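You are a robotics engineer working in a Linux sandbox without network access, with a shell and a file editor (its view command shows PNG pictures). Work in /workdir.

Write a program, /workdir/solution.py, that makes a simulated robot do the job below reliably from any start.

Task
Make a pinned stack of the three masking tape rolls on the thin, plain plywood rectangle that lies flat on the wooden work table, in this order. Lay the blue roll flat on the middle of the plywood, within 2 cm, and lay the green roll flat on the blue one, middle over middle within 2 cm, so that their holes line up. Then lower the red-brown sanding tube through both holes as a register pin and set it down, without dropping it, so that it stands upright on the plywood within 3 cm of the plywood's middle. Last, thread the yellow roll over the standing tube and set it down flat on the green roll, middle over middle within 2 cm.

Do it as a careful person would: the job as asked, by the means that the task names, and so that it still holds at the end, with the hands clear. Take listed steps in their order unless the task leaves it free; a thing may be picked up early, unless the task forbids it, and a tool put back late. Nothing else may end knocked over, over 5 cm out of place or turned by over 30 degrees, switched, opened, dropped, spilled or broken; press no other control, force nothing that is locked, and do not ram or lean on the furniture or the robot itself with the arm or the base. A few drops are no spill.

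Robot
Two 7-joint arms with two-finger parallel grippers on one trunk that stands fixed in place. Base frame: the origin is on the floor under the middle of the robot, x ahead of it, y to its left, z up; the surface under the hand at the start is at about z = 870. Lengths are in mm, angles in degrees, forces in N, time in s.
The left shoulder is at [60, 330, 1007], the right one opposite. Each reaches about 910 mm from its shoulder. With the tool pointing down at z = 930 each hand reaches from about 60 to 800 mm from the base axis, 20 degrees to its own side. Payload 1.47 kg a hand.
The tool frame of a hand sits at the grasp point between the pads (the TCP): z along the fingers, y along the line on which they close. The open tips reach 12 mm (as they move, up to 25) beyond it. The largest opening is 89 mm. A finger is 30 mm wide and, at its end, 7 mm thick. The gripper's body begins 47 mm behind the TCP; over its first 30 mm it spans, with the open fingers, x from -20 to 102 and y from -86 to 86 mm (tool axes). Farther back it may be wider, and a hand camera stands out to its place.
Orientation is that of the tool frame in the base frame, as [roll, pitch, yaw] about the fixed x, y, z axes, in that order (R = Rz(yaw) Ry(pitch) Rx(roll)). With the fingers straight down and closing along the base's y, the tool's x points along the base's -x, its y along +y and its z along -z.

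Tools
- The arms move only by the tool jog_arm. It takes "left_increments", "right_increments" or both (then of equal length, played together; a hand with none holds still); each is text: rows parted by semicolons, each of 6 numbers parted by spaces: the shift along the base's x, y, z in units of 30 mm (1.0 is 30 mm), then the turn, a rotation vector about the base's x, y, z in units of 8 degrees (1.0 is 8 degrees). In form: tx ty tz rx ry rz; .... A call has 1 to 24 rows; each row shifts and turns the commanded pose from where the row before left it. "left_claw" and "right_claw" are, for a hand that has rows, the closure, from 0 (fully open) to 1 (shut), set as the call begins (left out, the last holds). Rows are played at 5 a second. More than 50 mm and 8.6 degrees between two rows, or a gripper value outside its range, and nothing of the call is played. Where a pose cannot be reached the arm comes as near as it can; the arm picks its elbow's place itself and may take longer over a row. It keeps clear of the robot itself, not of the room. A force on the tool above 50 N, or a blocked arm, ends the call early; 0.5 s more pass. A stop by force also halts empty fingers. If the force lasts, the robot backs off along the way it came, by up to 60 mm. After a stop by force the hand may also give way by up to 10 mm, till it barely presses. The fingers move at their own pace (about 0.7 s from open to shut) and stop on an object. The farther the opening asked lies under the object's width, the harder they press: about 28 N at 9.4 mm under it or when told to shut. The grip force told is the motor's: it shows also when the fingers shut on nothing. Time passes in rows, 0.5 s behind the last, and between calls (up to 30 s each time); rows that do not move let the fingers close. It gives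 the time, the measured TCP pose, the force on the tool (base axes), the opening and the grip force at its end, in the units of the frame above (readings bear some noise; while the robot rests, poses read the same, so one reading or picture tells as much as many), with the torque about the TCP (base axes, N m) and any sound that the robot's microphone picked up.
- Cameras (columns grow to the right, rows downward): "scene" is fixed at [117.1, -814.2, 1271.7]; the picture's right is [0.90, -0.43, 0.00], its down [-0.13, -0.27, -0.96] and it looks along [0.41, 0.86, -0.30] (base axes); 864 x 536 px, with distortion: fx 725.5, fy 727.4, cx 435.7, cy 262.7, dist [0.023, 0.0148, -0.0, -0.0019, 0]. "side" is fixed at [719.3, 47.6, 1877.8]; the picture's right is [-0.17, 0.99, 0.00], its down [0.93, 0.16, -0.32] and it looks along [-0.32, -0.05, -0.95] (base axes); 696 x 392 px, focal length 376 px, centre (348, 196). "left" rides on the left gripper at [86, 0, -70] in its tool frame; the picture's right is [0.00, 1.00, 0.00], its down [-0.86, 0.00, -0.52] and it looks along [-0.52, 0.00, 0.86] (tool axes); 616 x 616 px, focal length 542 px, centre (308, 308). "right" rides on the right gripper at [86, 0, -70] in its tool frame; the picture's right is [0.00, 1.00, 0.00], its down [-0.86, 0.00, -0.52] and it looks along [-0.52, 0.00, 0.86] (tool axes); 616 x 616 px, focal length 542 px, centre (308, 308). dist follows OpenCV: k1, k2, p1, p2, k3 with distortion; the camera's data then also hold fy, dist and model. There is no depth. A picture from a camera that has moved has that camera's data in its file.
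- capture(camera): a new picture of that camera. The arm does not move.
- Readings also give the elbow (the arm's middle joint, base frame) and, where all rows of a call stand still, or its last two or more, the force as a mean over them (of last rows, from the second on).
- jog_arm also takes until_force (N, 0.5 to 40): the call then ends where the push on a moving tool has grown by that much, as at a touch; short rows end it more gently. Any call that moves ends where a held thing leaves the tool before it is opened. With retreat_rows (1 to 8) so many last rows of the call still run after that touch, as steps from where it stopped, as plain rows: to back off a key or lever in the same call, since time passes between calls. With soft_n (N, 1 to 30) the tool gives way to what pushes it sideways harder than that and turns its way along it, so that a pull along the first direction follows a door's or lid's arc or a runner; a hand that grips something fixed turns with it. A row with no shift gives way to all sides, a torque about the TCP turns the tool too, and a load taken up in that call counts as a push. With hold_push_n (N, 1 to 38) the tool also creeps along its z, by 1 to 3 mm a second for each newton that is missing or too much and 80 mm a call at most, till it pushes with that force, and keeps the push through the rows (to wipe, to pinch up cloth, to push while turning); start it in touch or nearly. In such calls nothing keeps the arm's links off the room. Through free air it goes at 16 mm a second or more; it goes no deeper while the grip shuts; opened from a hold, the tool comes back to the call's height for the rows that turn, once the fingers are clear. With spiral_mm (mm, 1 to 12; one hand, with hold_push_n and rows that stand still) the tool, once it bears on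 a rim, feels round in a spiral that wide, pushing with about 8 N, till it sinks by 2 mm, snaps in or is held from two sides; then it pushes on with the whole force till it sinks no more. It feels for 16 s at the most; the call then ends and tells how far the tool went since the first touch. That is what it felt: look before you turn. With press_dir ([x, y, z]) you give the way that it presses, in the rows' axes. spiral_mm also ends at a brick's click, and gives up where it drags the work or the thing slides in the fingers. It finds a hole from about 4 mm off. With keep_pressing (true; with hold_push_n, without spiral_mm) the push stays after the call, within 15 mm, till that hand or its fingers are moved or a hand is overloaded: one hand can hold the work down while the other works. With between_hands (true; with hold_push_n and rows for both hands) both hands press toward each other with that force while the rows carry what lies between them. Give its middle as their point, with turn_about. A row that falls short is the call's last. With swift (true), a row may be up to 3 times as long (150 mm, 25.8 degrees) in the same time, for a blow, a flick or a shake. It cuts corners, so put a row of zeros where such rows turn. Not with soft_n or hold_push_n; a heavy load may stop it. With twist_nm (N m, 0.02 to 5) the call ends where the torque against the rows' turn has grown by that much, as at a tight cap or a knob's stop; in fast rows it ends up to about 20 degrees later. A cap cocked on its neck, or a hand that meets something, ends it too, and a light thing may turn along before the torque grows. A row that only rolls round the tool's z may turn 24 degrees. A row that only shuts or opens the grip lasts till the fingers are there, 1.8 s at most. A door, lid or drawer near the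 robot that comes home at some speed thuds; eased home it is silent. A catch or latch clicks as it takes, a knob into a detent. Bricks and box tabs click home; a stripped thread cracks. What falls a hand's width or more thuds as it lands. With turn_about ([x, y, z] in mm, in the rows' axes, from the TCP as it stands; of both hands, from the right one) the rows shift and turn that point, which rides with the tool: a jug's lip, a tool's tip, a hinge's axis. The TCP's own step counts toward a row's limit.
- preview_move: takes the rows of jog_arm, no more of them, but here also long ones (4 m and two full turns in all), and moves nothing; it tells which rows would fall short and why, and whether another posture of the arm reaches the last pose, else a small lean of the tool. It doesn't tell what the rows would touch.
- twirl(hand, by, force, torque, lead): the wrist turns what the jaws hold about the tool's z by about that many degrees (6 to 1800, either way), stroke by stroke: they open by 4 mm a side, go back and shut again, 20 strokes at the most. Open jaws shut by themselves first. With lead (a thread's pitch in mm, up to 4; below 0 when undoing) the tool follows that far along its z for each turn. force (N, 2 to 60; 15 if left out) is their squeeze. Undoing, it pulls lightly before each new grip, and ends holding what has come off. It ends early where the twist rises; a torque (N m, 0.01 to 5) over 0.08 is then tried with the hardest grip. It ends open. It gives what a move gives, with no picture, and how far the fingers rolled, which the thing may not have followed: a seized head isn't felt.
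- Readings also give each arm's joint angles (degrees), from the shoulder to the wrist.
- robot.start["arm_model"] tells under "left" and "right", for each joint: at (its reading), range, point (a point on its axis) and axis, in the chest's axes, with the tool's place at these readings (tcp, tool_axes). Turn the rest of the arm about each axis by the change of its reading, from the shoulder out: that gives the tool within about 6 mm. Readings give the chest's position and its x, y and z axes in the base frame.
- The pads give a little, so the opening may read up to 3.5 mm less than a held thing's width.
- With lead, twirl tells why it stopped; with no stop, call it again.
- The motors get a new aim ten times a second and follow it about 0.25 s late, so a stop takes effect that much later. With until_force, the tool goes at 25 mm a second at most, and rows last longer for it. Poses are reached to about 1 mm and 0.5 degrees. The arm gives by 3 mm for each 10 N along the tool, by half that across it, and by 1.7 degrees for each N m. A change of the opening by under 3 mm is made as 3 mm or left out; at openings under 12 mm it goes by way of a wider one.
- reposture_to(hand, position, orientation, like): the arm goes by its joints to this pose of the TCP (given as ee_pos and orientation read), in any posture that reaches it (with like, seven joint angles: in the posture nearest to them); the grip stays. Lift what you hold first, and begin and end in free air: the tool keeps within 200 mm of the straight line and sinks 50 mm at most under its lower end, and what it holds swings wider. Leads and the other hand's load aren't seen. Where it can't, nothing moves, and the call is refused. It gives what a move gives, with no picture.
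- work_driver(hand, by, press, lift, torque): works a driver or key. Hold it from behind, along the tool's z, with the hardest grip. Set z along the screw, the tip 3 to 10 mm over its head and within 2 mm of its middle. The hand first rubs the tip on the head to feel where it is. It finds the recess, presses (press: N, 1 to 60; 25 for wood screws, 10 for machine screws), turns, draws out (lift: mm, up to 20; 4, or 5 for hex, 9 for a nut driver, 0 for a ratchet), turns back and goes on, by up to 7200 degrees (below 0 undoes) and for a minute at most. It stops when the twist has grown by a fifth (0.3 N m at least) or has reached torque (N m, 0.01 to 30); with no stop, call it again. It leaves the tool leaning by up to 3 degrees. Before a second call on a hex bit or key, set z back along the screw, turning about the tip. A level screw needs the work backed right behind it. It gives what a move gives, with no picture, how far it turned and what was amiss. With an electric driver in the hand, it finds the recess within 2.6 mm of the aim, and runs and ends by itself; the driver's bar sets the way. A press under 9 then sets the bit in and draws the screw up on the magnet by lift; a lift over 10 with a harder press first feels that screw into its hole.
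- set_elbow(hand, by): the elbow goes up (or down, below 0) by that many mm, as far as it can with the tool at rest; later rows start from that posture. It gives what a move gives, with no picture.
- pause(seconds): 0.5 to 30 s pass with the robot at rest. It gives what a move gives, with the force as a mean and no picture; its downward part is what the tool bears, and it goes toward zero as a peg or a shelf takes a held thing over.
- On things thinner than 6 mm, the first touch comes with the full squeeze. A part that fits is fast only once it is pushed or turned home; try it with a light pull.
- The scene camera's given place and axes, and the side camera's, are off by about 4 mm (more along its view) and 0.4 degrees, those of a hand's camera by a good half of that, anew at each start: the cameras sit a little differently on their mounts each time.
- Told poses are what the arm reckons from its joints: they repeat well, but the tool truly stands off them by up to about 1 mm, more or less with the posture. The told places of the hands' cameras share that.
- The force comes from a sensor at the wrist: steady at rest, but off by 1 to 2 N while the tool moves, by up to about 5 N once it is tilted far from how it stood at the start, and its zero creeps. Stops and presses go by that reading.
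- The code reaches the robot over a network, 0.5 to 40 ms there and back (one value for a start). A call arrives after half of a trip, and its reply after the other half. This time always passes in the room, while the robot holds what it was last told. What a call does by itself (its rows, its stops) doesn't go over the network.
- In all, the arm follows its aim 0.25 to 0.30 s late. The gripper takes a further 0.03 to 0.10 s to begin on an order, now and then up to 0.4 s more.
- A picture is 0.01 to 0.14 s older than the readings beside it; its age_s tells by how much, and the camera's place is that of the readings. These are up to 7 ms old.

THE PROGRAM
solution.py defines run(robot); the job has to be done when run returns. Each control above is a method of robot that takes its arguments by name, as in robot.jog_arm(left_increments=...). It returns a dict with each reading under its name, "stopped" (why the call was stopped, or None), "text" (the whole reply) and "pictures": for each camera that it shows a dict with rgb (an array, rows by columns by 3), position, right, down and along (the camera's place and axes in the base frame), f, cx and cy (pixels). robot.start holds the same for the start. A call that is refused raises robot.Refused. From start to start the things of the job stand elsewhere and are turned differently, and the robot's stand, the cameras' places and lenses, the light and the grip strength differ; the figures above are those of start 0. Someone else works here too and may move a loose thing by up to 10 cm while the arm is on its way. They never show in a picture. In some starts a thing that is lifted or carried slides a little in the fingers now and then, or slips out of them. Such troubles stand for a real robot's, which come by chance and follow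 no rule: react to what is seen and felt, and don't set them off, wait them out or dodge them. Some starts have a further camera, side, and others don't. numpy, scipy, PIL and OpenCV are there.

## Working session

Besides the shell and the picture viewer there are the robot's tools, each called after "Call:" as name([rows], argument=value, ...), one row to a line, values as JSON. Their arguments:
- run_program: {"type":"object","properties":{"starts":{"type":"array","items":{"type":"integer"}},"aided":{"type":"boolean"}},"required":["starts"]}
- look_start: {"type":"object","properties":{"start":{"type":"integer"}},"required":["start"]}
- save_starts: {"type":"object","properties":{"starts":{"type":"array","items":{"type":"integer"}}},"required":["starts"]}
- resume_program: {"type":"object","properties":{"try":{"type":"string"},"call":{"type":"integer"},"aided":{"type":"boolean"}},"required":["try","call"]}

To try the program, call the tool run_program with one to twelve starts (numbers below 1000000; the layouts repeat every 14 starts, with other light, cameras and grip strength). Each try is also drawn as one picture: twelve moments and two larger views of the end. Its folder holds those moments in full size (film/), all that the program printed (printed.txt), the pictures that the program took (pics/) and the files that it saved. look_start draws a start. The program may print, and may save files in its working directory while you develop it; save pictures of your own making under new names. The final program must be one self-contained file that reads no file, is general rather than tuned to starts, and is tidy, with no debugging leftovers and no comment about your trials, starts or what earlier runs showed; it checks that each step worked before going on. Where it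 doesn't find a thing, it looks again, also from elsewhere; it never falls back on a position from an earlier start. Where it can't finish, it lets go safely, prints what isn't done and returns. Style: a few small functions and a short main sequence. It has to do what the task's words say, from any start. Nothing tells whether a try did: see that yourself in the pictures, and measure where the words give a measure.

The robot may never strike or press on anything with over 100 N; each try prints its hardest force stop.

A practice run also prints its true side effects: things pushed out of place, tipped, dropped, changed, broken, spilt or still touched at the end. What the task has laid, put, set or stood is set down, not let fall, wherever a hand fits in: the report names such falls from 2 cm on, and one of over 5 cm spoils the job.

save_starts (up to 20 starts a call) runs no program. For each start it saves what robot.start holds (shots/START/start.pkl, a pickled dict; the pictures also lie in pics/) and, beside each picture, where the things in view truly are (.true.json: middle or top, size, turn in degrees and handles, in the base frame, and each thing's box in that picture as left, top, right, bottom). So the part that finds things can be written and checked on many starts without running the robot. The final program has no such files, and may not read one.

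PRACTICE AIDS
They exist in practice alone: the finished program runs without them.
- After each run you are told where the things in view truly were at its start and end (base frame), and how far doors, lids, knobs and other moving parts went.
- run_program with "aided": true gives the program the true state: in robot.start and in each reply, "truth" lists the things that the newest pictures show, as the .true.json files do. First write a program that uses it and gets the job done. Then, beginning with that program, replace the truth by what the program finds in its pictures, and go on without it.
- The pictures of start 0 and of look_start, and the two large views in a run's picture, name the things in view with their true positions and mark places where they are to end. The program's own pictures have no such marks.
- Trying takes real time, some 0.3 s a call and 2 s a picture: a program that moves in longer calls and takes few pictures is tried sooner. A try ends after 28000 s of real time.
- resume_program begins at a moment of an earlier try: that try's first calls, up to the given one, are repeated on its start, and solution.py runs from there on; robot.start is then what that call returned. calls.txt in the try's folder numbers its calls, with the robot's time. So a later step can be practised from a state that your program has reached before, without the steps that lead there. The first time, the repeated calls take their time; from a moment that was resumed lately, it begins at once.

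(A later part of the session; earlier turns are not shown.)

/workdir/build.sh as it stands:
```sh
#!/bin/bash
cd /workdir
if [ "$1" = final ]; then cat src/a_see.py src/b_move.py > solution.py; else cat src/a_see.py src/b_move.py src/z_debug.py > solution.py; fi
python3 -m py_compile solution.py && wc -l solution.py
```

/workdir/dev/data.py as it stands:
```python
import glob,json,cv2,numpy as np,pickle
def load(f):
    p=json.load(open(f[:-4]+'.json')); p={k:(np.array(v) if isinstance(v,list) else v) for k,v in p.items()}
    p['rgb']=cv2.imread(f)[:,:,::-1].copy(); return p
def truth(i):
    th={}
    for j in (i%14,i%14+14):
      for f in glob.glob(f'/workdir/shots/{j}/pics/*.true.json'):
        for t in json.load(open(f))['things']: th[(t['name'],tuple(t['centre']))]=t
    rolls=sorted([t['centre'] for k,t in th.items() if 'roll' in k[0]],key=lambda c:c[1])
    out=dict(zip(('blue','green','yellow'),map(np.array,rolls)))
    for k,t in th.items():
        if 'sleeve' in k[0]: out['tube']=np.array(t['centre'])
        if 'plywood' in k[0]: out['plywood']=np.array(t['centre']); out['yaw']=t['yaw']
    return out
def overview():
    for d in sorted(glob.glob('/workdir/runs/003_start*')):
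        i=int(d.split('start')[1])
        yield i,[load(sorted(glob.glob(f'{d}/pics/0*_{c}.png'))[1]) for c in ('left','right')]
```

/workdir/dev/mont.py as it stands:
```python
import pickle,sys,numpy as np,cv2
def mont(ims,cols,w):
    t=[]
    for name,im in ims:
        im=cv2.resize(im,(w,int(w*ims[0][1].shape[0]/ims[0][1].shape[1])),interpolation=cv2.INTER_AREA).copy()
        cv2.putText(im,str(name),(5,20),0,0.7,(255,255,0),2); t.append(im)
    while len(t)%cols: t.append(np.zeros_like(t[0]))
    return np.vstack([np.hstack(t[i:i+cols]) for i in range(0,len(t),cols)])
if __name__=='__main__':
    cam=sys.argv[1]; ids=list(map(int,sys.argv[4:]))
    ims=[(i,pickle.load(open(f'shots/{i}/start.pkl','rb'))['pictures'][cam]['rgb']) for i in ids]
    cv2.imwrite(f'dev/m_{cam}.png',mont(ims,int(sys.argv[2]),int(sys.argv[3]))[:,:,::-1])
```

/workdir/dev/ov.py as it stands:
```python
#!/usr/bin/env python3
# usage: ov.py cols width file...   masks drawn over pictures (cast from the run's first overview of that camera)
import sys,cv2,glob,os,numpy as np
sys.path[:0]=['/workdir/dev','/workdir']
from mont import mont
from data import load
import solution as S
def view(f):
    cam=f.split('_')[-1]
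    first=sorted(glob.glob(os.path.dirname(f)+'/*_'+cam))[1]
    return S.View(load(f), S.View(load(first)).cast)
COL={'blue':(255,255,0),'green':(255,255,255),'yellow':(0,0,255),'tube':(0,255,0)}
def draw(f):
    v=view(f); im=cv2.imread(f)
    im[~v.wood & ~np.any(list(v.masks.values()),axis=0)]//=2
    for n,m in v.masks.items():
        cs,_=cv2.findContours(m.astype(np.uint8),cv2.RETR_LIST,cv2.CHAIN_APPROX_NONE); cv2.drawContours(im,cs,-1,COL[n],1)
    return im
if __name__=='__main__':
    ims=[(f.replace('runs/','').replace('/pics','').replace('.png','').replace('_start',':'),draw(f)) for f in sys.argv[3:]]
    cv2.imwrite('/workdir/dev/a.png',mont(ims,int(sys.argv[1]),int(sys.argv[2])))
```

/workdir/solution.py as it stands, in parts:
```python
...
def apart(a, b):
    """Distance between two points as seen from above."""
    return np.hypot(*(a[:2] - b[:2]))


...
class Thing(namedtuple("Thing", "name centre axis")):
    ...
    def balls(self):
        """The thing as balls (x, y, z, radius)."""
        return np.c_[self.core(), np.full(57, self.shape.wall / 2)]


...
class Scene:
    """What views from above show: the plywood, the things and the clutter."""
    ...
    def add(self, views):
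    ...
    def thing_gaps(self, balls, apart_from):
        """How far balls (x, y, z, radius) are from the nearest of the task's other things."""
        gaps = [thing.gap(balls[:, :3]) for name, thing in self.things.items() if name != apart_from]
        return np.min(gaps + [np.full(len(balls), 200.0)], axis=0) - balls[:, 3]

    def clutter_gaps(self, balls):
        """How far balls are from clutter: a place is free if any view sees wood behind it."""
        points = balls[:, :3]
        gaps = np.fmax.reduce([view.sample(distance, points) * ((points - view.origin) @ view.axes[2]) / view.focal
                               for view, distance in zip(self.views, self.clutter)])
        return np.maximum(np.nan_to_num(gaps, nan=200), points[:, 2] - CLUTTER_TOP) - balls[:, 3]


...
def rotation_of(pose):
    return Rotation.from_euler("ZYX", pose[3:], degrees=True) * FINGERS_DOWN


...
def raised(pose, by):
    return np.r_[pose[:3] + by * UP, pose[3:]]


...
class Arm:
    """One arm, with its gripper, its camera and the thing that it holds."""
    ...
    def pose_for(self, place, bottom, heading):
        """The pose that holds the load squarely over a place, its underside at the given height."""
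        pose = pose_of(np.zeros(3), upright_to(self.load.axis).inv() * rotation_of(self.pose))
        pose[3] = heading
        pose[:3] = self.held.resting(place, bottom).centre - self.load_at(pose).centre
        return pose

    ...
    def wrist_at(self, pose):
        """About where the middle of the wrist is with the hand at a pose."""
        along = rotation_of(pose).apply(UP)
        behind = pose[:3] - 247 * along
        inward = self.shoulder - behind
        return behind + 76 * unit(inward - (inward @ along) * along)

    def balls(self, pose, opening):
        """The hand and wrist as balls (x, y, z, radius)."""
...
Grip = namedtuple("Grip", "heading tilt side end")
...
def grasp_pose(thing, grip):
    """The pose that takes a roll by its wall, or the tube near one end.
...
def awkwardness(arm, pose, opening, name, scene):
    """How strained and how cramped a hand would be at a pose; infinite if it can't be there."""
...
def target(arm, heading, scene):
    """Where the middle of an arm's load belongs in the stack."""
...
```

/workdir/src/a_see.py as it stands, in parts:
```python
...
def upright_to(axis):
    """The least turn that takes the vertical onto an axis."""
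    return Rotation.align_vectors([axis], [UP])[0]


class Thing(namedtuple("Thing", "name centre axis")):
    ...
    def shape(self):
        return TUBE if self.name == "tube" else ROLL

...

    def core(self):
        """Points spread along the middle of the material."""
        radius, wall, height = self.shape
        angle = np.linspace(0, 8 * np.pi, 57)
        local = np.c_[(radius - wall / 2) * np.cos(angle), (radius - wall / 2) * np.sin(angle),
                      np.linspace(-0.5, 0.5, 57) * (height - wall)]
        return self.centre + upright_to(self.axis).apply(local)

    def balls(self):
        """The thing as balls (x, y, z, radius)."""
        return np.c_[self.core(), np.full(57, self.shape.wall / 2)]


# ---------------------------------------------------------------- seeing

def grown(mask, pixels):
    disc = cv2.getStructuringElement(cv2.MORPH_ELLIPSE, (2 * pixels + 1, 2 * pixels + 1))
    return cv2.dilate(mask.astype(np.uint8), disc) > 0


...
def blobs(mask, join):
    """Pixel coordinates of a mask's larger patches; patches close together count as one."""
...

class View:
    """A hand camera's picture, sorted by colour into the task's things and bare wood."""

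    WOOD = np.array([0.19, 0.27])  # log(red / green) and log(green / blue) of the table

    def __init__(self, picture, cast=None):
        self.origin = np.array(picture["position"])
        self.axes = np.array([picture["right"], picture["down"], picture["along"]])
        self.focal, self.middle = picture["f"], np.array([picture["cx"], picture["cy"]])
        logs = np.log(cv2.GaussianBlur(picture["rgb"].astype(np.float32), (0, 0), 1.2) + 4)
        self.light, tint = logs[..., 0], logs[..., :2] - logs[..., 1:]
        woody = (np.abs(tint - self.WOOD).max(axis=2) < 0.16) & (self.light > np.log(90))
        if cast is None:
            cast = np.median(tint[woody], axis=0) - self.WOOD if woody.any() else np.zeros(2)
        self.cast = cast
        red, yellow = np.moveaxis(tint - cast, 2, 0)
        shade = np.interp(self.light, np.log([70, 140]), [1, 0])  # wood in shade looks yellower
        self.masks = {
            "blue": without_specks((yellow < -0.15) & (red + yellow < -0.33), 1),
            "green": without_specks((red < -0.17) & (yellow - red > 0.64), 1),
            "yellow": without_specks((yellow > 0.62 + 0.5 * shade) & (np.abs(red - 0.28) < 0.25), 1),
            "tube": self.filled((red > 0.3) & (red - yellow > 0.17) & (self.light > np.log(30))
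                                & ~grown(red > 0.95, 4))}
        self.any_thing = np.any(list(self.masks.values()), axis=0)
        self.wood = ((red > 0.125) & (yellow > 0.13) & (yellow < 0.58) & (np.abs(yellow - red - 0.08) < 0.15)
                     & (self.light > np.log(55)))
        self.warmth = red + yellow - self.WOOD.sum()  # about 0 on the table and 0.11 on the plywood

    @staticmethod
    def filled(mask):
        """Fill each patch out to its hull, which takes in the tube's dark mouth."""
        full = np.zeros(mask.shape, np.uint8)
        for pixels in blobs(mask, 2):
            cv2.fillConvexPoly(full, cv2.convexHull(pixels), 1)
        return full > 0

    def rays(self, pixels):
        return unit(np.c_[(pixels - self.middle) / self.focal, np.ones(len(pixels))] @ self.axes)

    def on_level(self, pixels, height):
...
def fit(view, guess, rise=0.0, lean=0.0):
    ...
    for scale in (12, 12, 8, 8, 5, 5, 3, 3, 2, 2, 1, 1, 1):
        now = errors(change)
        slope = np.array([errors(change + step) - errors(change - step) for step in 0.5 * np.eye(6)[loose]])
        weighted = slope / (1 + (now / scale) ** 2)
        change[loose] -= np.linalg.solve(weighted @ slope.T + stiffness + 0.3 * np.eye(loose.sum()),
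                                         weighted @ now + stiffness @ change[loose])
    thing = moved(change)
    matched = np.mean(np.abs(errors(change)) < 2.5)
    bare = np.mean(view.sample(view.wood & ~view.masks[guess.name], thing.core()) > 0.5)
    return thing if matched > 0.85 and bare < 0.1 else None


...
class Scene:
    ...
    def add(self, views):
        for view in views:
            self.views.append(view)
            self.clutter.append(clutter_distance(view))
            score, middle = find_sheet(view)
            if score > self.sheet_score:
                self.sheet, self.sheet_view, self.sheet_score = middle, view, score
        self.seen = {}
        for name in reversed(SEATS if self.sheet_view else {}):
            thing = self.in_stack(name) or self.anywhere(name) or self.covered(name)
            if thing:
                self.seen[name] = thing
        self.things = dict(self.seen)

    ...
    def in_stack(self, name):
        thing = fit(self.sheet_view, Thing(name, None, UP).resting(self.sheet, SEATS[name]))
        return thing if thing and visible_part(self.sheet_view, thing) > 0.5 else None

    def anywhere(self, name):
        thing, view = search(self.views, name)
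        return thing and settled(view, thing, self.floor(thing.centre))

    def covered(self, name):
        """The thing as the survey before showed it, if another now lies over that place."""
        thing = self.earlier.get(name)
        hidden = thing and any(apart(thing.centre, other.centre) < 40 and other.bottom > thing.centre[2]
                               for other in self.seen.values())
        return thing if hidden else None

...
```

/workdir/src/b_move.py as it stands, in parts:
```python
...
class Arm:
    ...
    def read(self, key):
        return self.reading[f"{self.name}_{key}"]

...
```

Call:
run_program(starts=[0,2,3,5,7,10], aided=true)

```text
start 0: the program ran to its end; ended at 548 s after 356 calls; force stops 0; side effects: none; picture: runs/005_start0/film.png
truly, at the start (base frame, mm): masking tape roll middle [751.0, -30.0, 882.0], turned -88.0 degrees; plywood template middle [455.0, -151.0, 873.0], turned 8.0 degrees; masking tape roll middle [576.0, 36.0, 882.0], turned 81.0 degrees; sanding sleeve middle [298.0, 190.0, 925.0], turned 87.0 degrees; masking tape roll middle [590.0, 170.0, 882.0], turned 90.0 degrees; wide parts organizer second latch middle [363.0, 373.0, 963.0], turned to 0.0 degrees (shut 0.0, open 55.0); upper parts organizer second latch middle [395.0, 545.0, 1078.0], turned to 0.0 degrees (shut 0.0, open 55.0); hold-down block middle [640.0, -300.0, 900.0], turned -100.0 degrees; routing jig middle [395.0, -480.0, 895.0], turned 88.0 degrees
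truly, at the end (base frame, mm): masking tape roll middle [459.0, -150.0, 888.0], turned -79.0 degrees; plywood template middle [455.0, -151.0, 873.0], turned 8.0 degrees; masking tape roll middle [460.0, -149.0, 912.0], turned 70.0 degrees; sanding sleeve middle [468.0, -149.0, 931.0], turned -20.0 degrees; masking tape roll middle [467.0, -138.0, 936.0], turned -80.0 degrees; upper parts organizer second latch middle [395.0, 545.0, 1078.0], turned to 0.0 degrees (shut 0.0, open 55.0); wide parts organizer second latch middle [363.0, 373.0, 963.0], turned to 0.0 degrees (shut 0.0, open 55.0)
truly, parts that move: wide parts organizer second latch turns from 0 (shut) to 55 (open) degrees: 0 at the start, 0 to 0 on the way, 0 at the end; upper parts organizer second latch turns from 0 (shut) to 55 (open) degrees: 0 at the start, 0 to 0 on the way, 0 at the end; work table left upper drawer slides from 0 (shut) to 320 (open) mm: 0 at the start, 0 to 0 on the way, 0 at the end; work table middle upper drawer slides from 0 (shut) to 320 (open) mm: 0 at the start, 0 to 0 on the way, 0 at the end; work table middle lower drawer slides from 0 (shut) to 320 (open) mm: 0 at the start, 0 to 0 on the way, 0 at the end; wide parts organizer lid turns from 0 (shut) to 110 (open) degrees: -0 at the start, -0 to -0 on the way, -0 at the end
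Setback: the green roll is not in the fingers.
The stack is complete.

start 2: the program ran to its end; ended at 249 s after 164 calls; force stops 0; side effects: none; picture: runs/005_start2/film.png
truly, at the start (base frame, mm): masking tape roll middle [618.0, -168.0, 882.0], turned -75.0 degrees; plywood template middle [364.0, -76.0, 873.0], turned -91.0 degrees; masking tape roll middle [702.0, -15.0, 882.0], turned 93.0 degrees; sanding sleeve middle [602.0, 49.0, 925.0], turned -128.0 degrees; masking tape roll middle [670.0, 158.0, 882.0], turned 13.0 degrees; wide parts organizer second latch middle [363.0, 373.0, 963.0], turned to 0.0 degrees (shut 0.0, open 55.0); routing jig middle [395.0, -480.0, 895.0], turned 88.0 degrees; hold-down block middle [640.0, -300.0, 900.0], turned -100.0 degrees; upper parts organizer second latch middle [395.0, 545.0, 1078.0], turned to 0.0 degrees (shut 0.0, open 55.0)
truly, at the end (base frame, mm): masking tape roll middle [365.0, -78.0, 888.0], turned -72.0 degrees; plywood template middle [364.0, -76.0, 873.0], turned -91.0 degrees; masking tape roll middle [365.0, -79.0, 912.0], turned 122.0 degrees; sanding sleeve middle [370.0, -78.0, 931.0], turned -138.0 degrees; masking tape roll middle [358.0, -76.0, 936.0], turned -39.0 degrees; upper parts organizer second latch middle [395.0, 545.0, 1078.0], turned to 0.0 degrees (shut 0.0, open 55.0); wide parts organizer second latch middle [363.0, 373.0, 963.0], turned to 0.0 degrees (shut 0.0, open 55.0)
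truly, parts that move: wide parts organizer second latch turns from 0 (shut) to 55 (open) degrees: 0 at the start, 0 to 0 on the way, 0 at the end; upper parts organizer second latch turns from 0 (shut) to 55 (open) degrees: 0 at the start, 0 to 0 on the way, 0 at the end; work table left upper drawer slides from 0 (shut) to 320 (open) mm: 0 at the start, 0 to 0 on the way, 0 at the end; work table middle upper drawer slides from 0 (shut) to 320 (open) mm: 0 at the start, 0 to 0 on the way, 0 at the end; wide parts organizer lid turns from 0 (shut) to 110 (open) degrees: -0 at the start, -0 to -0 on the way, -0 at the end
The stack is complete.

start 3: the program ran to its end; ended at 552 s after 353 calls; force stops 0; side effects: none; picture: runs/005_start3/film.png
truly, at the start (base frame, mm): masking tape roll middle [781.0, -129.0, 882.0], turned 60.0 degrees; plywood template middle [389.0, -58.0, 873.0], turned 79.0 degrees; masking tape roll middle [574.0, 47.0, 882.0], turned 86.0 degrees; sanding sleeve middle [288.0, 372.0, 925.0], turned 96.0 degrees; masking tape roll middle [779.0, 141.0, 882.0], turned 129.0 degrees; wide parts organizer second latch middle [363.0, 373.0, 963.0], turned to 0.0 degrees (shut 0.0, open 55.0); upper parts organizer second latch middle [395.0, 545.0, 1078.0], turned to 0.0 degrees (shut 0.0, open 55.0); routing jig middle [395.0, -480.0, 895.0], turned 88.0 degrees; wide parts organizer lid middle [535.0, 550.0, 976.0], turned to -0.0 degrees (shut 0.0, open 110.0); wide parts organizer middle [536.0, 542.0, 918.0], turned -83.0 degrees; work table middle upper drawer middle [438.0, 190.0, 713.0], slid to 0.0 (shut 0.0, open 320.0); hold-down block middle [725.0, -490.0, 900.0], turned 100.0 degrees; upper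 parts organizer lid middle [575.0, 645.0, 1091.0], turned to -0.0 degrees (shut 0.0, open 110.0); upper parts organizer middle [576.0, 637.0, 1033.0], turned -82.0 degrees; upper parts organizer first latch middle [374.0, 692.0, 1078.0], turned to 0.0 degrees (shut 0.0, open 55.0)
truly, at the end (base frame, mm): masking tape roll middle [387.0, -57.0, 888.0], turned 67.0 degrees; plywood template middle [389.0, -58.0, 873.0], turned 79.0 degrees; masking tape roll middle [389.0, -55.0, 912.0], turned 88.0 degrees; sanding sleeve middle [395.0, -55.0, 931.0], turned -60.0 degrees; masking tape roll middle [387.0, -47.0, 936.0], turned 46.0 degrees; upper parts organizer second latch middle [395.0, 545.0, 1078.0], turned to 0.0 degrees (shut 0.0, open 55.0); wide parts organizer second latch middle [363.0, 373.0, 963.0], turned to 0.0 degrees (shut 0.0, open 55.0)
truly, parts that move: wide parts organizer second latch turns from 0 (shut) to 55 (open) degrees: 0 at the start, 0 to 0 on the way, 0 at the end; upper parts organizer second latch turns from 0 (shut) to 55 (open) degrees: 0 at the start, 0 to 0 on the way, 0 at the end; wide parts organizer lid turns from 0 (shut) to 110 (open) degrees: -0 at the start, -0 to -0 on the way, -0 at the end; work table middle upper drawer slides from 0 (shut) to 320 (open) mm: 0 at the start, 0 to 0 on the way, 0 at the end; upper parts organizer lid turns from 0 (shut) to 110 (open) degrees: -0 at the start, -0 to -0 on the way, -0 at the end; upper parts organizer first latch turns from 0 (shut) to 55 (open) degrees: 0 at the start, 0 to 0 on the way, 0 at the end; work table left upper drawer slides from 0 (shut) to 320 (open) mm: 0 at the start, 0 to 0 on the way, 0 at the end; work table middle lower drawer slides from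 0 (shut) to 320 (open) mm: 0 at the start, 0 to 0 on the way, 0 at the end
Setback: the green roll is no longer where it was.
The stack is complete.

start 5: the program ran to its end; ended at 235 s after 158 calls; force stops 0; side effects: none; picture: runs/005_start5/film.png
truly, at the start (base frame, mm): masking tape roll middle [561.0, -124.0, 882.0], turned 173.0 degrees; plywood template middle [315.0, -8.0, 873.0], turned 89.0 degrees; masking tape roll middle [561.0, 7.0, 882.0], turned 93.0 degrees; sanding sleeve middle [486.0, 211.0, 925.0], turned -64.0 degrees; masking tape roll middle [710.0, 169.0, 882.0], turned 144.0 degrees; wide parts organizer second latch middle [317.0, 371.0, 963.0], turned to 0.0 degrees (shut 0.0, open 55.0); hold-down block middle [590.0, -300.0, 900.0], turned -100.0 degrees; routing jig middle [345.0, -480.0, 895.0], turned 88.0 degrees; spring clamp middle [680.0, -359.0, 879.0], turned 170.0 degrees; parts tub middle [700.0, -255.0, 895.0], turned 93.0 degrees; hold-down block middle [675.0, -490.0, 900.0], turned 100.0 degrees; upper parts organizer second latch middle [346.0, 543.0, 1078.0], turned to 0.0 degrees (shut 0.0, open 55.0); work table middle upper drawer middle [388.0, 190.0, 713.0], slid to 0.0 (shut 0.0, open 320.0); work table left upper drawer middle [388.0, -269.0, 713.0], slid to 0.0 (shut 0.0, open 320.0); wide parts organizer lid middle [487.0, 549.0, 976.0], turned to -0.0 degrees (shut 0.0, open 110.0); wide parts organizer middle [488.0, 541.0, 918.0], turned -83.0 degrees
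truly, at the end (base frame, mm): masking tape roll middle [316.0, -7.0, 888.0], turned 169.0 degrees; plywood template middle [315.0, -8.0, 873.0], turned 89.0 degrees; masking tape roll middle [316.0, -8.0, 912.0], turned 74.0 degrees; sanding sleeve middle [322.0, -6.0, 931.0], turned -149.0 degrees; masking tape roll middle [312.0, -3.0, 936.0], turned 86.0 degrees; upper parts organizer second latch middle [346.0, 543.0, 1078.0], turned to 0.0 degrees (shut 0.0, open 55.0); wide parts organizer second latch middle [317.0, 371.0, 963.0], turned to 0.0 degrees (shut 0.0, open 55.0)
truly, parts that move: wide parts organizer second latch turns from 0 (shut) to 55 (open) degrees: 0 at the start, 0 to 0 on the way, 0 at the end; upper parts organizer second latch turns from 0 (shut) to 55 (open) degrees: 0 at the start, 0 to 0 on the way, 0 at the end; work table middle upper drawer slides from 0 (shut) to 320 (open) mm: 0 at the start, 0 to 0 on the way, 0 at the end; work table left upper drawer slides from 0 (shut) to 320 (open) mm: 0 at the start, 0 to 0 on the way, 0 at the end; wide parts organizer lid turns from 0 (shut) to 110 (open) degrees: -0 at the start, -0 to -0 on the way, -0 at the end; work table middle lower drawer slides from 0 (shut) to 320 (open) mm: 0 at the start, 0 to 0 on the way, 0 at the end; upper parts organizer lid turns from 0 (shut) to 110 (open) degrees: -0 at the start, -0 to -0 on the way, -0 at the end
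The stack is complete.

start 7: the program ran to its end; ended at 235 s after 158 calls; force stops 0; side effects: none; picture: runs/005_start7/film.png
truly, at the start (base frame, mm): masking tape roll middle [697.0, -56.0, 882.0], turned 37.0 degrees; plywood template middle [309.0, 47.0, 873.0], turned 110.0 degrees; masking tape roll middle [524.0, 84.0, 882.0], turned -94.0 degrees; sanding sleeve middle [480.0, 272.0, 925.0], turned -145.0 degrees; masking tape roll middle [694.0, 153.0, 882.0], turned 134.0 degrees; wide parts organizer second latch middle [313.0, 423.0, 963.0], turned to 0.0 degrees (shut 0.0, open 55.0); routing jig middle [345.0, -430.0, 895.0], turned 88.0 degrees; hold-down block middle [590.0, -250.0, 900.0], turned -100.0 degrees; upper parts organizer second latch middle [345.0, 595.0, 1078.0], turned to 0.0 degrees (shut 0.0, open 55.0); spring clamp middle [680.0, -309.0, 879.0], turned 170.0 degrees; hold-down block middle [675.0, -440.0, 900.0], turned 100.0 degrees; parts tub middle [700.0, -205.0, 895.0], turned 93.0 degrees; wide parts organizer lid middle [485.0, 600.0, 976.0], turned to -0.0 degrees (shut 0.0, open 110.0); wide parts organizer middle [486.0, 592.0, 918.0], turned -83.0 degrees; upper parts organizer lid middle [525.0, 695.0, 1091.0], turned to -0.0 degrees (shut 0.0, open 110.0)
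truly, at the end (base frame, mm): masking tape roll middle [308.0, 49.0, 888.0], turned 65.0 degrees; plywood template middle [309.0, 47.0, 873.0], turned 111.0 degrees; masking tape roll middle [310.0, 47.0, 912.0], turned -89.0 degrees; sanding sleeve middle [318.0, 47.0, 931.0], turned -176.0 degrees; masking tape roll middle [309.0, 43.0, 936.0], turned 170.0 degrees; upper parts organizer second latch middle [345.0, 595.0, 1078.0], turned to 0.0 degrees (shut 0.0, open 55.0); wide parts organizer second latch middle [313.0, 423.0, 963.0], turned to 0.0 degrees (shut 0.0, open 55.0)
truly, parts that move: wide parts organizer second latch turns from 0 (shut) to 55 (open) degrees: 0 at the start, 0 to 0 on the way, 0 at the end; upper parts organizer second latch turns from 0 (shut) to 55 (open) degrees: 0 at the start, 0 to 0 on the way, 0 at the end; wide parts organizer lid turns from 0 (shut) to 110 (open) degrees: -0 at the start, -0 to -0 on the way, -0 at the end; upper parts organizer lid turns from 0 (shut) to 110 (open) degrees: -0 at the start, -0 to -0 on the way, -0 at the end; work table middle upper drawer slides from 0 (shut) to 320 (open) mm: 0 at the start, 0 to 0 on the way, 0 at the end; work table left upper drawer slides from 0 (shut) to 320 (open) mm: 0 at the start, 0 to 0 on the way, 0 at the end
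The stack is complete.

start 10: the program ran to its end; ended at 515 s after 333 calls; force stops 0; side effects: none; picture: runs/005_start10/film.png
truly, at the start (base frame, mm): masking tape roll middle [803.0, -73.0, 882.0], turned 68.0 degrees; plywood template middle [428.0, -38.0, 873.0], turned 110.0 degrees; masking tape roll middle [622.0, -2.0, 882.0], turned -94.0 degrees; sanding sleeve middle [375.0, 162.0, 925.0], turned -50.0 degrees; masking tape roll middle [667.0, 166.0, 882.0], turned 38.0 degrees; routing jig middle [445.0, -480.0, 895.0], turned 88.0 degrees; wide parts organizer second latch middle [413.0, 373.0, 963.0], turned to 0.0 degrees (shut 0.0, open 55.0); upper parts organizer second latch middle [445.0, 545.0, 1078.0], turned to 0.0 degrees (shut 0.0, open 55.0); hold-down block middle [775.0, -490.0, 900.0], turned 100.0 degrees
truly, at the end (base frame, mm): masking tape roll middle [434.0, -39.0, 888.0], turned 80.0 degrees; plywood template middle [428.0, -38.0, 873.0], turned 110.0 degrees; masking tape roll middle [434.0, -39.0, 912.0], turned -76.0 degrees; sanding sleeve middle [441.0, -39.0, 931.0], turned 109.0 degrees; masking tape roll middle [440.0, -27.0, 936.0], turned -172.0 degrees; upper parts organizer second latch middle [445.0, 545.0, 1078.0], turned to 0.0 degrees (shut 0.0, open 55.0); wide parts organizer second latch middle [413.0, 373.0, 963.0], turned to 0.0 degrees (shut 0.0, open 55.0)
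truly, parts that move: wide parts organizer second latch turns from 0 (shut) to 55 (open) degrees: 0 at the start, 0 to 0 on the way, 0 at the end; upper parts organizer second latch turns from 0 (shut) to 55 (open) degrees: 0 at the start, 0 to 0 on the way, 0 at the end; work table middle upper drawer slides from 0 (shut) to 320 (open) mm: 0 at the start, 0 to 0 on the way, 0 at the end; work table left upper drawer slides from 0 (shut) to 320 (open) mm: 0 at the start, 0 to 0 on the way, 0 at the end; wide parts organizer lid turns from 0 (shut) to 110 (open) degrees: -0 at the start, -0 to -0 on the way, -0 at the end
The stack is complete.
```

```bash
cd /workdir; cat > dev/lg.sh <<'E'
#!/bin/bash
# condensed log
for d in "$@"; do echo "== $d"; grep -v 'carrying_height\|force on the tool changed\|check_load\|track:' runs/$d/log.txt | sed 's/ t[0-9.]* / /; s/survey: //; s/choose_//; s/lower_until_borne/down/' | cut -c1-190; done
E
chmod +x dev/lg.sh; dev/lg.sh 005_start0 005_start3 005_start10; tail -qn1 runs/005_start{2,5,7}/log.txt
```

```text
== 005_start0
#10 sheet [ 456.  -148.1  876. ] 0.97 views 2 yellow[590 170 882]0; tube[298 190 925]0; green[575 36 882]0; blue[749 -30 882]0
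#11 grip: blue right (15, 20, -1, 1)
#24 heading: 20
#33 down: bottom-seat -0.6 J[22 -14 -3 149 -0 25 -2]
#45 sheet [ 456.  -148.7  876. ] 0.59 views 2 yellow[590 169 882]0; tube[298 189 925]0; green[575 36 882]0; blue[459 -148 888]0
#46 grip: green left (-30, 20, -1, 1)
Setback: the green roll is not in the fingers.
#67 sheet [ 454.  -148.3  876. ] 0.60 views 2 yellow[590 170 882]0; tube[298 190 925]0; green[492 67 882]0; blue[459 -148 888]0
#68 grip: green left (-45, 20, -1, 1)
#81 heading: -50
#90 down: bottom-seat -0.2 J[62 18 -9 106 2 36 3]
#102 sheet [ 454. -148.  876.] 0.72 views 2 yellow[590 170 882]0; tube[298 190 925]0; green[460 -149 912]0; blue[459 -148 888]0
#103 grip: tube right (60, 20, 0, 1)
#116 heading: 30
#129 down: bottom-seat -0.2 J[17 -19 6 142 7 38 -12]
#141 sheet [ 456.  -147.4  876. ] 0.88 views 2 yellow[590 170 882]0; tube[467 -150 931]0; green[460 -148 912]0; blue[459 -148 888]0
#142 grip: yellow left (0, 38, -1, 1)
#155 heading: 30
#168 down: bottom-seat -0.9 J[67 48 -6 56 -35 80 100]
#180 sheet [ 456.  -148.4  876. ] 0.81 views 2 yellow[468 -162 936]0; tube[468 -150 931]0; green[460 -147 902]8; blue[459 -148 888]0
#181 grip: yellow right (45, 48, -1, 1)
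#194 heading: -40
#199 down: bottom-seat 6.0 J[-95 -44 115 110 -11 33 82]
#211 sheet [ 456.  -148.3  876. ] 0.88 views 2 yellow[674 -101 882]0; tube[468 -150 931]0; green[459 -148 912]0; blue[459 -148 888]0
#212 grip: tube right (0, 20, 0, 1)
#225 heading: 30
#230 down: bottom-seat -0.6 J[6 20 37 102 -22 44 23]
#242 sheet [ 456.  -148.3  876. ] 0.72 views 2 yellow[674 -101 882]0; tube[558 59 925]0; green[459 -148 912]0; blue[459 -148 888]0
#243 grip: green left (-15, 48, 1, 1)
#256 heading: -20
#265 down: bottom-seat -0.3 J[59 11 -11 122 -80 19 101]
#277 sheet [ 456.  -148.7  876. ] 0.72 views 2 yellow[674 -101 882]0; tube[558 59 925]0; green[460 -147 912]0; blue[459 -148 888]0
#278 grip: tube left (-30, 20, 0, 1)
#291 heading: -140
#304 down: bottom-seat -0.1 J[45 35 -6 68 24 82 -104]
#316 sheet [ 456.  -147.7  876. ] 0.87 views 2 yellow[674 -101 882]0; tube[467 -147 931]0; green[460 -147 912]0; blue[459 -148 888]0
#317 grip: yellow left (-45, 38, -1, 1)
#330 heading: -150
#343 down: bottom-seat -0.0 J[13 37 31 76 18 84 -113]
#356 sheet [ 454.  -147.5  876. ] 0.83 views 2 yellow[467 -136 936]0; tube[468 -147 931]0; green[459 -149 912]0; blue[459 -148 888]0
The stack is complete.
# lowest elbows {'left': [162.9, 70.9, 1109.9], 'right': [284.1, -242.9, 1183.1]}
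== 005_start3
#10 sheet [386.  -59.3 876. ] 0.76 views 2 yellow[782 144 882]0; tube[713 -252 922]46; green[576 50 882]0; blue[782 -126 882]0
#11 grip: blue right (30, 20, 1, 1)
#24 heading: 40
#33 down: bottom-seat -0.5 J[51 -16 -4 151 -7 25 12]
#45 sheet [388.  -60.2 876. ] 0.54 views 2 yellow[781 144 882]0; tube[290 376 925]0; green[576 50 882]0; blue[384 -57 888]0
#46 grip: green left (-30, 20, -1, 1)
Setback: the green roll is no longer where it was.
#65 sheet [388.  -60.5 876. ] 0.53 views 2 yellow[782 143 882]0; tube[291 376 925]0; green[626 25 882]0; blue[384 -58 888]0
#66 grip: green left (-30, 20, -1, 1)
#79 heading: -50
#88 down: bottom-seat -0.3 J[28 -3 27 133 -0 30 5]
#100 sheet [388.  -60.4 876. ] 0.62 views 2 yellow[781 144 882]0; tube[291 376 925]0; green[385 -58 912]0; blue[384 -58 888]0
#101 grip: tube right (60, 30, 0, 1)
#114 heading: -40
#127 down: bottom-seat -0.3 J[43 -7 11 127 -31 66 108]
#139 sheet [388.  -60.9 876. ] 0.80 views 2 yellow[782 144 882]0; tube[392 -58 931]0; green[385 -58 912]0; blue[384 -58 888]0
#140 grip: yellow left (-15, 38, -1, 1)
#153 heading: -90
#166 down: bottom-seat -0.6 J[18 -15 26 142 61 38 -90]
#178 sheet [386.  -60.4 876. ] 0.76 views 2 yellow[383 -50 936]0; tube[391 -57 931]0; green[385 -60 883]10; blue[384 -58 888]0
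#179 grip: yellow right (0, 48, 1, 1)
#192 heading: 50
#197 down: bottom-seat 0.1 J[50 20 -1 112 -113 -0 112]
#209 sheet [386.  -60.4 876. ] 0.80 views 2 yellow[450 164 882]0; tube[392 -57 931]0; green[385 -57 912]0; blue[384 -58 888]0
#210 grip: tube right (45, 20, 0, 1)
#223 heading: 30
#228 down: bottom-seat -0.2 J[60 20 -33 101 16 43 -9]
#240 sheet [388.  -61.6 876. ] 0.63 views 2 yellow[450 163 882]0; tube[608 3 925]0; green[385 -57 912]0; blue[384 -58 888]0
#241 grip: green left (-90, 38, -1, 1)
#254 heading: -60
#263 down: bottom-seat -0.2 J[18 -10 43 146 56 7 -51]
#275 sheet [388.  -61.2 876. ] 0.61 views 2 yellow[450 164 882]0; tube[608 3 925]0; green[386 -56 912]0; blue[384 -58 888]0
#276 grip: tube left (-30, 20, 0, 1)
#289 heading: -70
#302 down: bottom-seat -0.0 J[-11 -8 56 126 22 42 -38]
#314 sheet [388.  -60.9 876. ] 0.76 views 2 yellow[450 163 882]0; tube[393 -56 931]0; green[386 -56 912]0; blue[384 -58 888]0
#315 grip: yellow right (60, 38, 1, 1)
#328 heading: 10
#341 down: bottom-seat -0.3 J[90 -20 -34 145 -64 42 91]
#353 sheet [386.  -61.5 876. ] 0.75 views 2 yellow[384 -48 936]0; tube[393 -56 931]0; green[386 -56 912]0; blue[384 -58 888]0
The stack is complete.
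# lowest elbows {'left': [269.0, 270.1, 1209.9], 'right': [275.1, -230.1, 1186.1]}
== 005_start10
#10 sheet [434.  -35.2 876. ] 0.76 views 2 yellow[665 161 882]0; tube[373 158 925]0; green[619 -7 882]0; blue[800 -78 882]0
#11 grip: blue right (30, 30, 1, 1)
#24 heading: 40
#33 down: bottom-seat -0.9 J[34 -10 10 151 -1 9 5]
#45 sheet [434.  -35.3 876. ] 0.56 views 2 yellow[665 160 882]0; tube[373 158 925]0; green[619 -7 882]0; blue[438 -36 888]0
#46 grip: green right (30, 20, 1, 1)
#59 heading: 40
#68 down: bottom-seat -0.9 J[34 -9 10 139 0 29 4]
#80 sheet [434.  -34.6 876. ] 0.65 views 2 yellow[665 160 882]0; tube[373 158 925]0; green[439 -33 912]0; blue[438 -36 888]0
#81 grip: tube right (60, 20, 0, 1)
#94 heading: -60
#107 down: bottom-seat 0.1 J[36 6 11 108 -21 72 114]
#119 sheet [432.  -35.6 876. ] 0.82 views 2 yellow[665 161 882]0; tube[444 -33 931]0; green[439 -33 912]0; blue[438 -36 888]0
#120 grip: yellow left (-15, 38, -1, 1)
#133 heading: -130
#146 down: bottom-seat -0.7 J[6 8 20 115 37 72 -120]
#158 sheet [434.  -35.4 876. ] 0.78 views 2 yellow[443 -21 936]0; tube[445 -33 931]0; green[439 -33 901]11; blue[438 -36 888]0
#159 grip: yellow right (0, 48, 1, 1)
#172 heading: 10
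#177 down: bottom-seat 1.1 J[31 34 16 94 -79 32 95]
#189 sheet [432.  -36.1 876. ] 0.80 views 2 yellow[611 89 882]0; tube[444 -33 931]0; green[439 -33 912]0; blue[438 -36 888]0
#190 grip: tube right (15, 20, 0, 1)
#203 heading: -20
#208 down: bottom-seat 0.1 J[22 14 1 104 -18 48 53]
#220 sheet [432.  -34.8 876. ] 0.65 views 2 yellow[611 89 882]0; tube[632 -140 925]0; green[439 -33 912]0; blue[438 -36 888]0
#221 grip: green left (-90, 48, -1, 1)
#234 heading: -80
#243 down: bottom-seat -0.1 J[16 -7 27 141 85 30 -110]
#255 sheet [432.  -35.6 876. ] 0.71 views 2 yellow[612 89 882]0; tube[632 -140 925]0; green[438 -35 912]0; blue[438 -36 888]0
#256 grip: tube right (-15, 20, 0, 1)
#269 heading: -60
#282 down: bottom-seat -0.6 J[42 6 4 109 -21 72 114]
#294 sheet [432.  -34.2 876. ] 0.83 views 2 yellow[611 90 882]0; tube[444 -35 931]0; green[438 -34 912]0; blue[438 -36 888]0
#295 grip: yellow left (-30, 38, -1, 1)
#308 heading: -140
#321 down: bottom-seat 2.9 J[-21 10 49 116 34 69 -126]
#333 sheet [434. -34. 876.] 0.78 views 2 yellow[444 -23 936]0; tube[445 -35 931]0; green[438 -34 912]0; blue[438 -36 888]0
The stack is complete.
# lowest elbows {'left': [-45.0, 142.2, 1213.0], 'right': [288.9, -239.0, 1173.9]}
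# lowest elbows {'left': [-123.9, 338.0, 1241.0], 'right': [247.0, -232.0, 1217.1]}
# lowest elbows {'left': [-103.0, 441.0, 1229.9], 'right': [-36.0, -502.0, 1229.9]}
# lowest elbows {'left': [-120.0, 357.1, 1241.9], 'right': [263.1, -190.0, 1174.0]}
```

```bash
cd /workdir; cat > dev/t7.py <<'E'
import sys,glob,time,numpy as np,cv2
sys.path[:0]=['/workdir/dev','/workdir']
from ov import view
import solution as S
from solution import *
d='runs/005_start0/pics/'
fs=sorted(glob.glob(d+'*.png')); 
def num(f): return int(f.split('/')[-1][:3])
print([f.split('/')[-1][:-4] for f in fs if 150<num(f)<215])
l,r=sys.argv[1:3]
sc=Scene(None); sc.add([view(d+l+'.png'),view(d+r+'.png')]); print(sc.things)
class R: start={}; 
arm=Arm(R,'left'); th=sc.things['yellow']; g=Grip(0,38,-1,1); p=grasp_pose(th,g)
arm.reading={'left_ee_pos':p[:3],'left_orientation':rotation_of(p).as_euler('xyz',degrees=True),'left_joint angles':[0]*7,'left_gripper_width':19}
arm.load=th
for h in range(-150,60,20):
    pl=target(arm,h,sc); pose=raised(arm.pose_for(pl,924,h),5); b=arm.balls(pose,19)
    print(h,f'off {apart(pl,sc.things["green"].centre):.1f} awk {awkwardness(arm,pose,19,"yellow",sc):.1f} things {sc.thing_gaps(b,"yellow").min():.1f} {np.sum(np.clip(20-sc.thing_gaps(b,"yellow"),0,None)**2)/150:.1f} clutter {sc.clutter_gaps(b).min():.1f} {np.sum(np.clip(20-sc.clutter_gaps(b),0,None)**2)/150:.1f} stretch {np.linalg.norm(arm.wrist_at(pose)-arm.shoulder):.0f}')
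E
ls runs/005_start0/pics | grep png | sed -n 28,40p | tr '\n' ' '
```

```text
144_right.png 149_right.png 153_right.png 163_left.png 165_right.png 173_left.png 177_left.png 182_left.png 188_left.png 192_left.png 196_left.png 206_left.png 208_right.png 
```

```bash
cd /workdir; python3 dev/t7.py 163_left 165_right | tail -12
```

```text
{'yellow': Thing(name='yellow', centre=array([590.00930432, 169.61354696, 882.        ]), axis=array([0., 0., 1.])), 'tube': Thing(name='tube', centre=array([ 467.43460489, -149.85830142,  931.        ]), axis=array([0., 0., 1.])), 'green': Thing(name='green', centre=array([ 460.13186954, -148.41288819,  912.        ]), axis=array([0., 0., 1.]))}
-150 off 12.4 awk 16.3 things 11.8 2.6 clutter 3.9 8.0 stretch 581
-130 off 10.0 awk 25.1 things 11.8 2.6 clutter -1.7 18.6 stretch 517
-110 off 7.5 awk 33.0 things 11.8 2.6 clutter -4.4 27.8 stretch 461
-90 off 5.0 awk 40.5 things 11.8 2.6 clutter -6.0 36.2 stretch 422
-70 off 3.6 awk 45.0 things 11.8 2.6 clutter -6.0 41.2 stretch 409
-50 off 4.5 awk 45.0 things 11.8 2.6 clutter -6.4 41.3 stretch 420
-30 off 6.8 awk 37.7 things 11.8 2.6 clutter -8.0 33.7 stretch 453
-10 off 9.4 awk 25.9 things 11.8 2.6 clutter -7.4 21.2 stretch 501
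10 off 11.9 awk 18.8 things 11.8 2.6 clutter -6.2 13.2 stretch 558
30 off 14.1 awk 15.7 things 11.8 2.6 clutter -4.1 7.1 stretch 617
50 off 15.9 awk inf things 11.8 2.4 clutter 5.2 1.7 stretch 672
```

```bash
cd /workdir; python3 - <<'E'
p='src/a_see.py'; s=open(p).read()
a=s.index("    def core(self)"); b=s.index("# ---------------------------------------------------------------- seeing")
s=s[:a]+'''    def balls(self):
        """The thing as a helix of small balls (x, y, z, radius) just under its surface."""
        size, angle = 8.0, np.linspace(0, 8 * np.pi, 57)
        radius, reach = self.shape.radius - size, self.shape.height / 2 - size
        local = np.c_[radius * np.cos(angle), radius * np.sin(angle), np.linspace(-reach, reach, len(angle))]
        return np.c_[self.centre + upright_to(self.axis).apply(local), np.full(len(angle), size)]


'''+s[b:]
s=s.replace("thing.core()","thing.balls()[:, :3]")
a=s.index("    @staticmethod\n    def filled"); b=s.index("    def rays(self")
s=s[:a]+s[b:]
s=s.replace('''class View:
''','''def filled(mask):
    """Fill each patch out to its hull, which takes in a roll's hole or the tube's dark mouth."""
    full = np.zeros(mask.shape, np.uint8)
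    for pixels in blobs(mask, 2):
        cv2.fillConvexPoly(full, cv2.convexHull(pixels), 1)
    return full > 0


class View:
''')
s=s.replace('''self.filled((red > 0.3) & (red - yellow > 0.17) & (self.light > np.log(30))
                                & ~grown(red > 0.95, 4))}''','''filled((red > 0.3) & (red - yellow > 0.17) & (self.light > np.log(30))
                           & ~grown((red - yellow > 0.6) & (self.light > np.log(45)), 5))}''')
s=s.replace("np.any(list(self.masks.values()), axis=0)","np.any([filled(mask) for mask in self.masks.values()], axis=0)")
s=s.replace("self.in_stack(name) or self.anywhere(name) or self.covered(name)","self.covered(name) or self.in_stack(name) or self.anywhere(name)")
open(p,'w').write(s)
E
./build.sh;  python3 dev/t7.py 163_left 165_right | tail -11; P=runs/005_start; dev/ov.py 4 460 ${P}3/pics/$(ls ${P}3/pics | grep right.png | sed -n 2p) ${P}0/pics/{144_right,149_right,153_right,165_right,188_left,196_left,208_right}.png
```

```text
857 solution.py
-150 off 12.4 awk 8.3 things 11.8 2.6 clutter 90.5 0.0 stretch 581
-130 off 10.0 awk 6.5 things 11.8 2.6 clutter 88.2 0.0 stretch 517
-110 off 7.5 awk 5.2 things 11.8 2.6 clutter 85.7 0.0 stretch 461
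-90 off 5.0 awk 4.2 things 11.8 2.6 clutter 109.0 0.0 stretch 422
-70 off 3.6 awk 3.7 things 11.8 2.6 clutter 81.1 0.0 stretch 409
-50 off 4.5 awk 3.7 things 11.8 2.6 clutter 79.6 0.0 stretch 420
-30 off 6.8 awk 4.0 things 11.8 2.6 clutter 83.3 0.0 stretch 453
-10 off 9.4 awk 4.6 things 11.8 2.6 clutter 65.2 0.0 stretch 501
10 off 11.9 awk 5.6 things 11.8 2.6 clutter 60.2 0.0 stretch 558
30 off 14.1 awk 8.6 things 11.8 2.6 clutter 60.2 0.0 stretch 617
50 off 15.9 awk inf things 11.8 2.4 clutter 42.9 0.0 stretch 672
```

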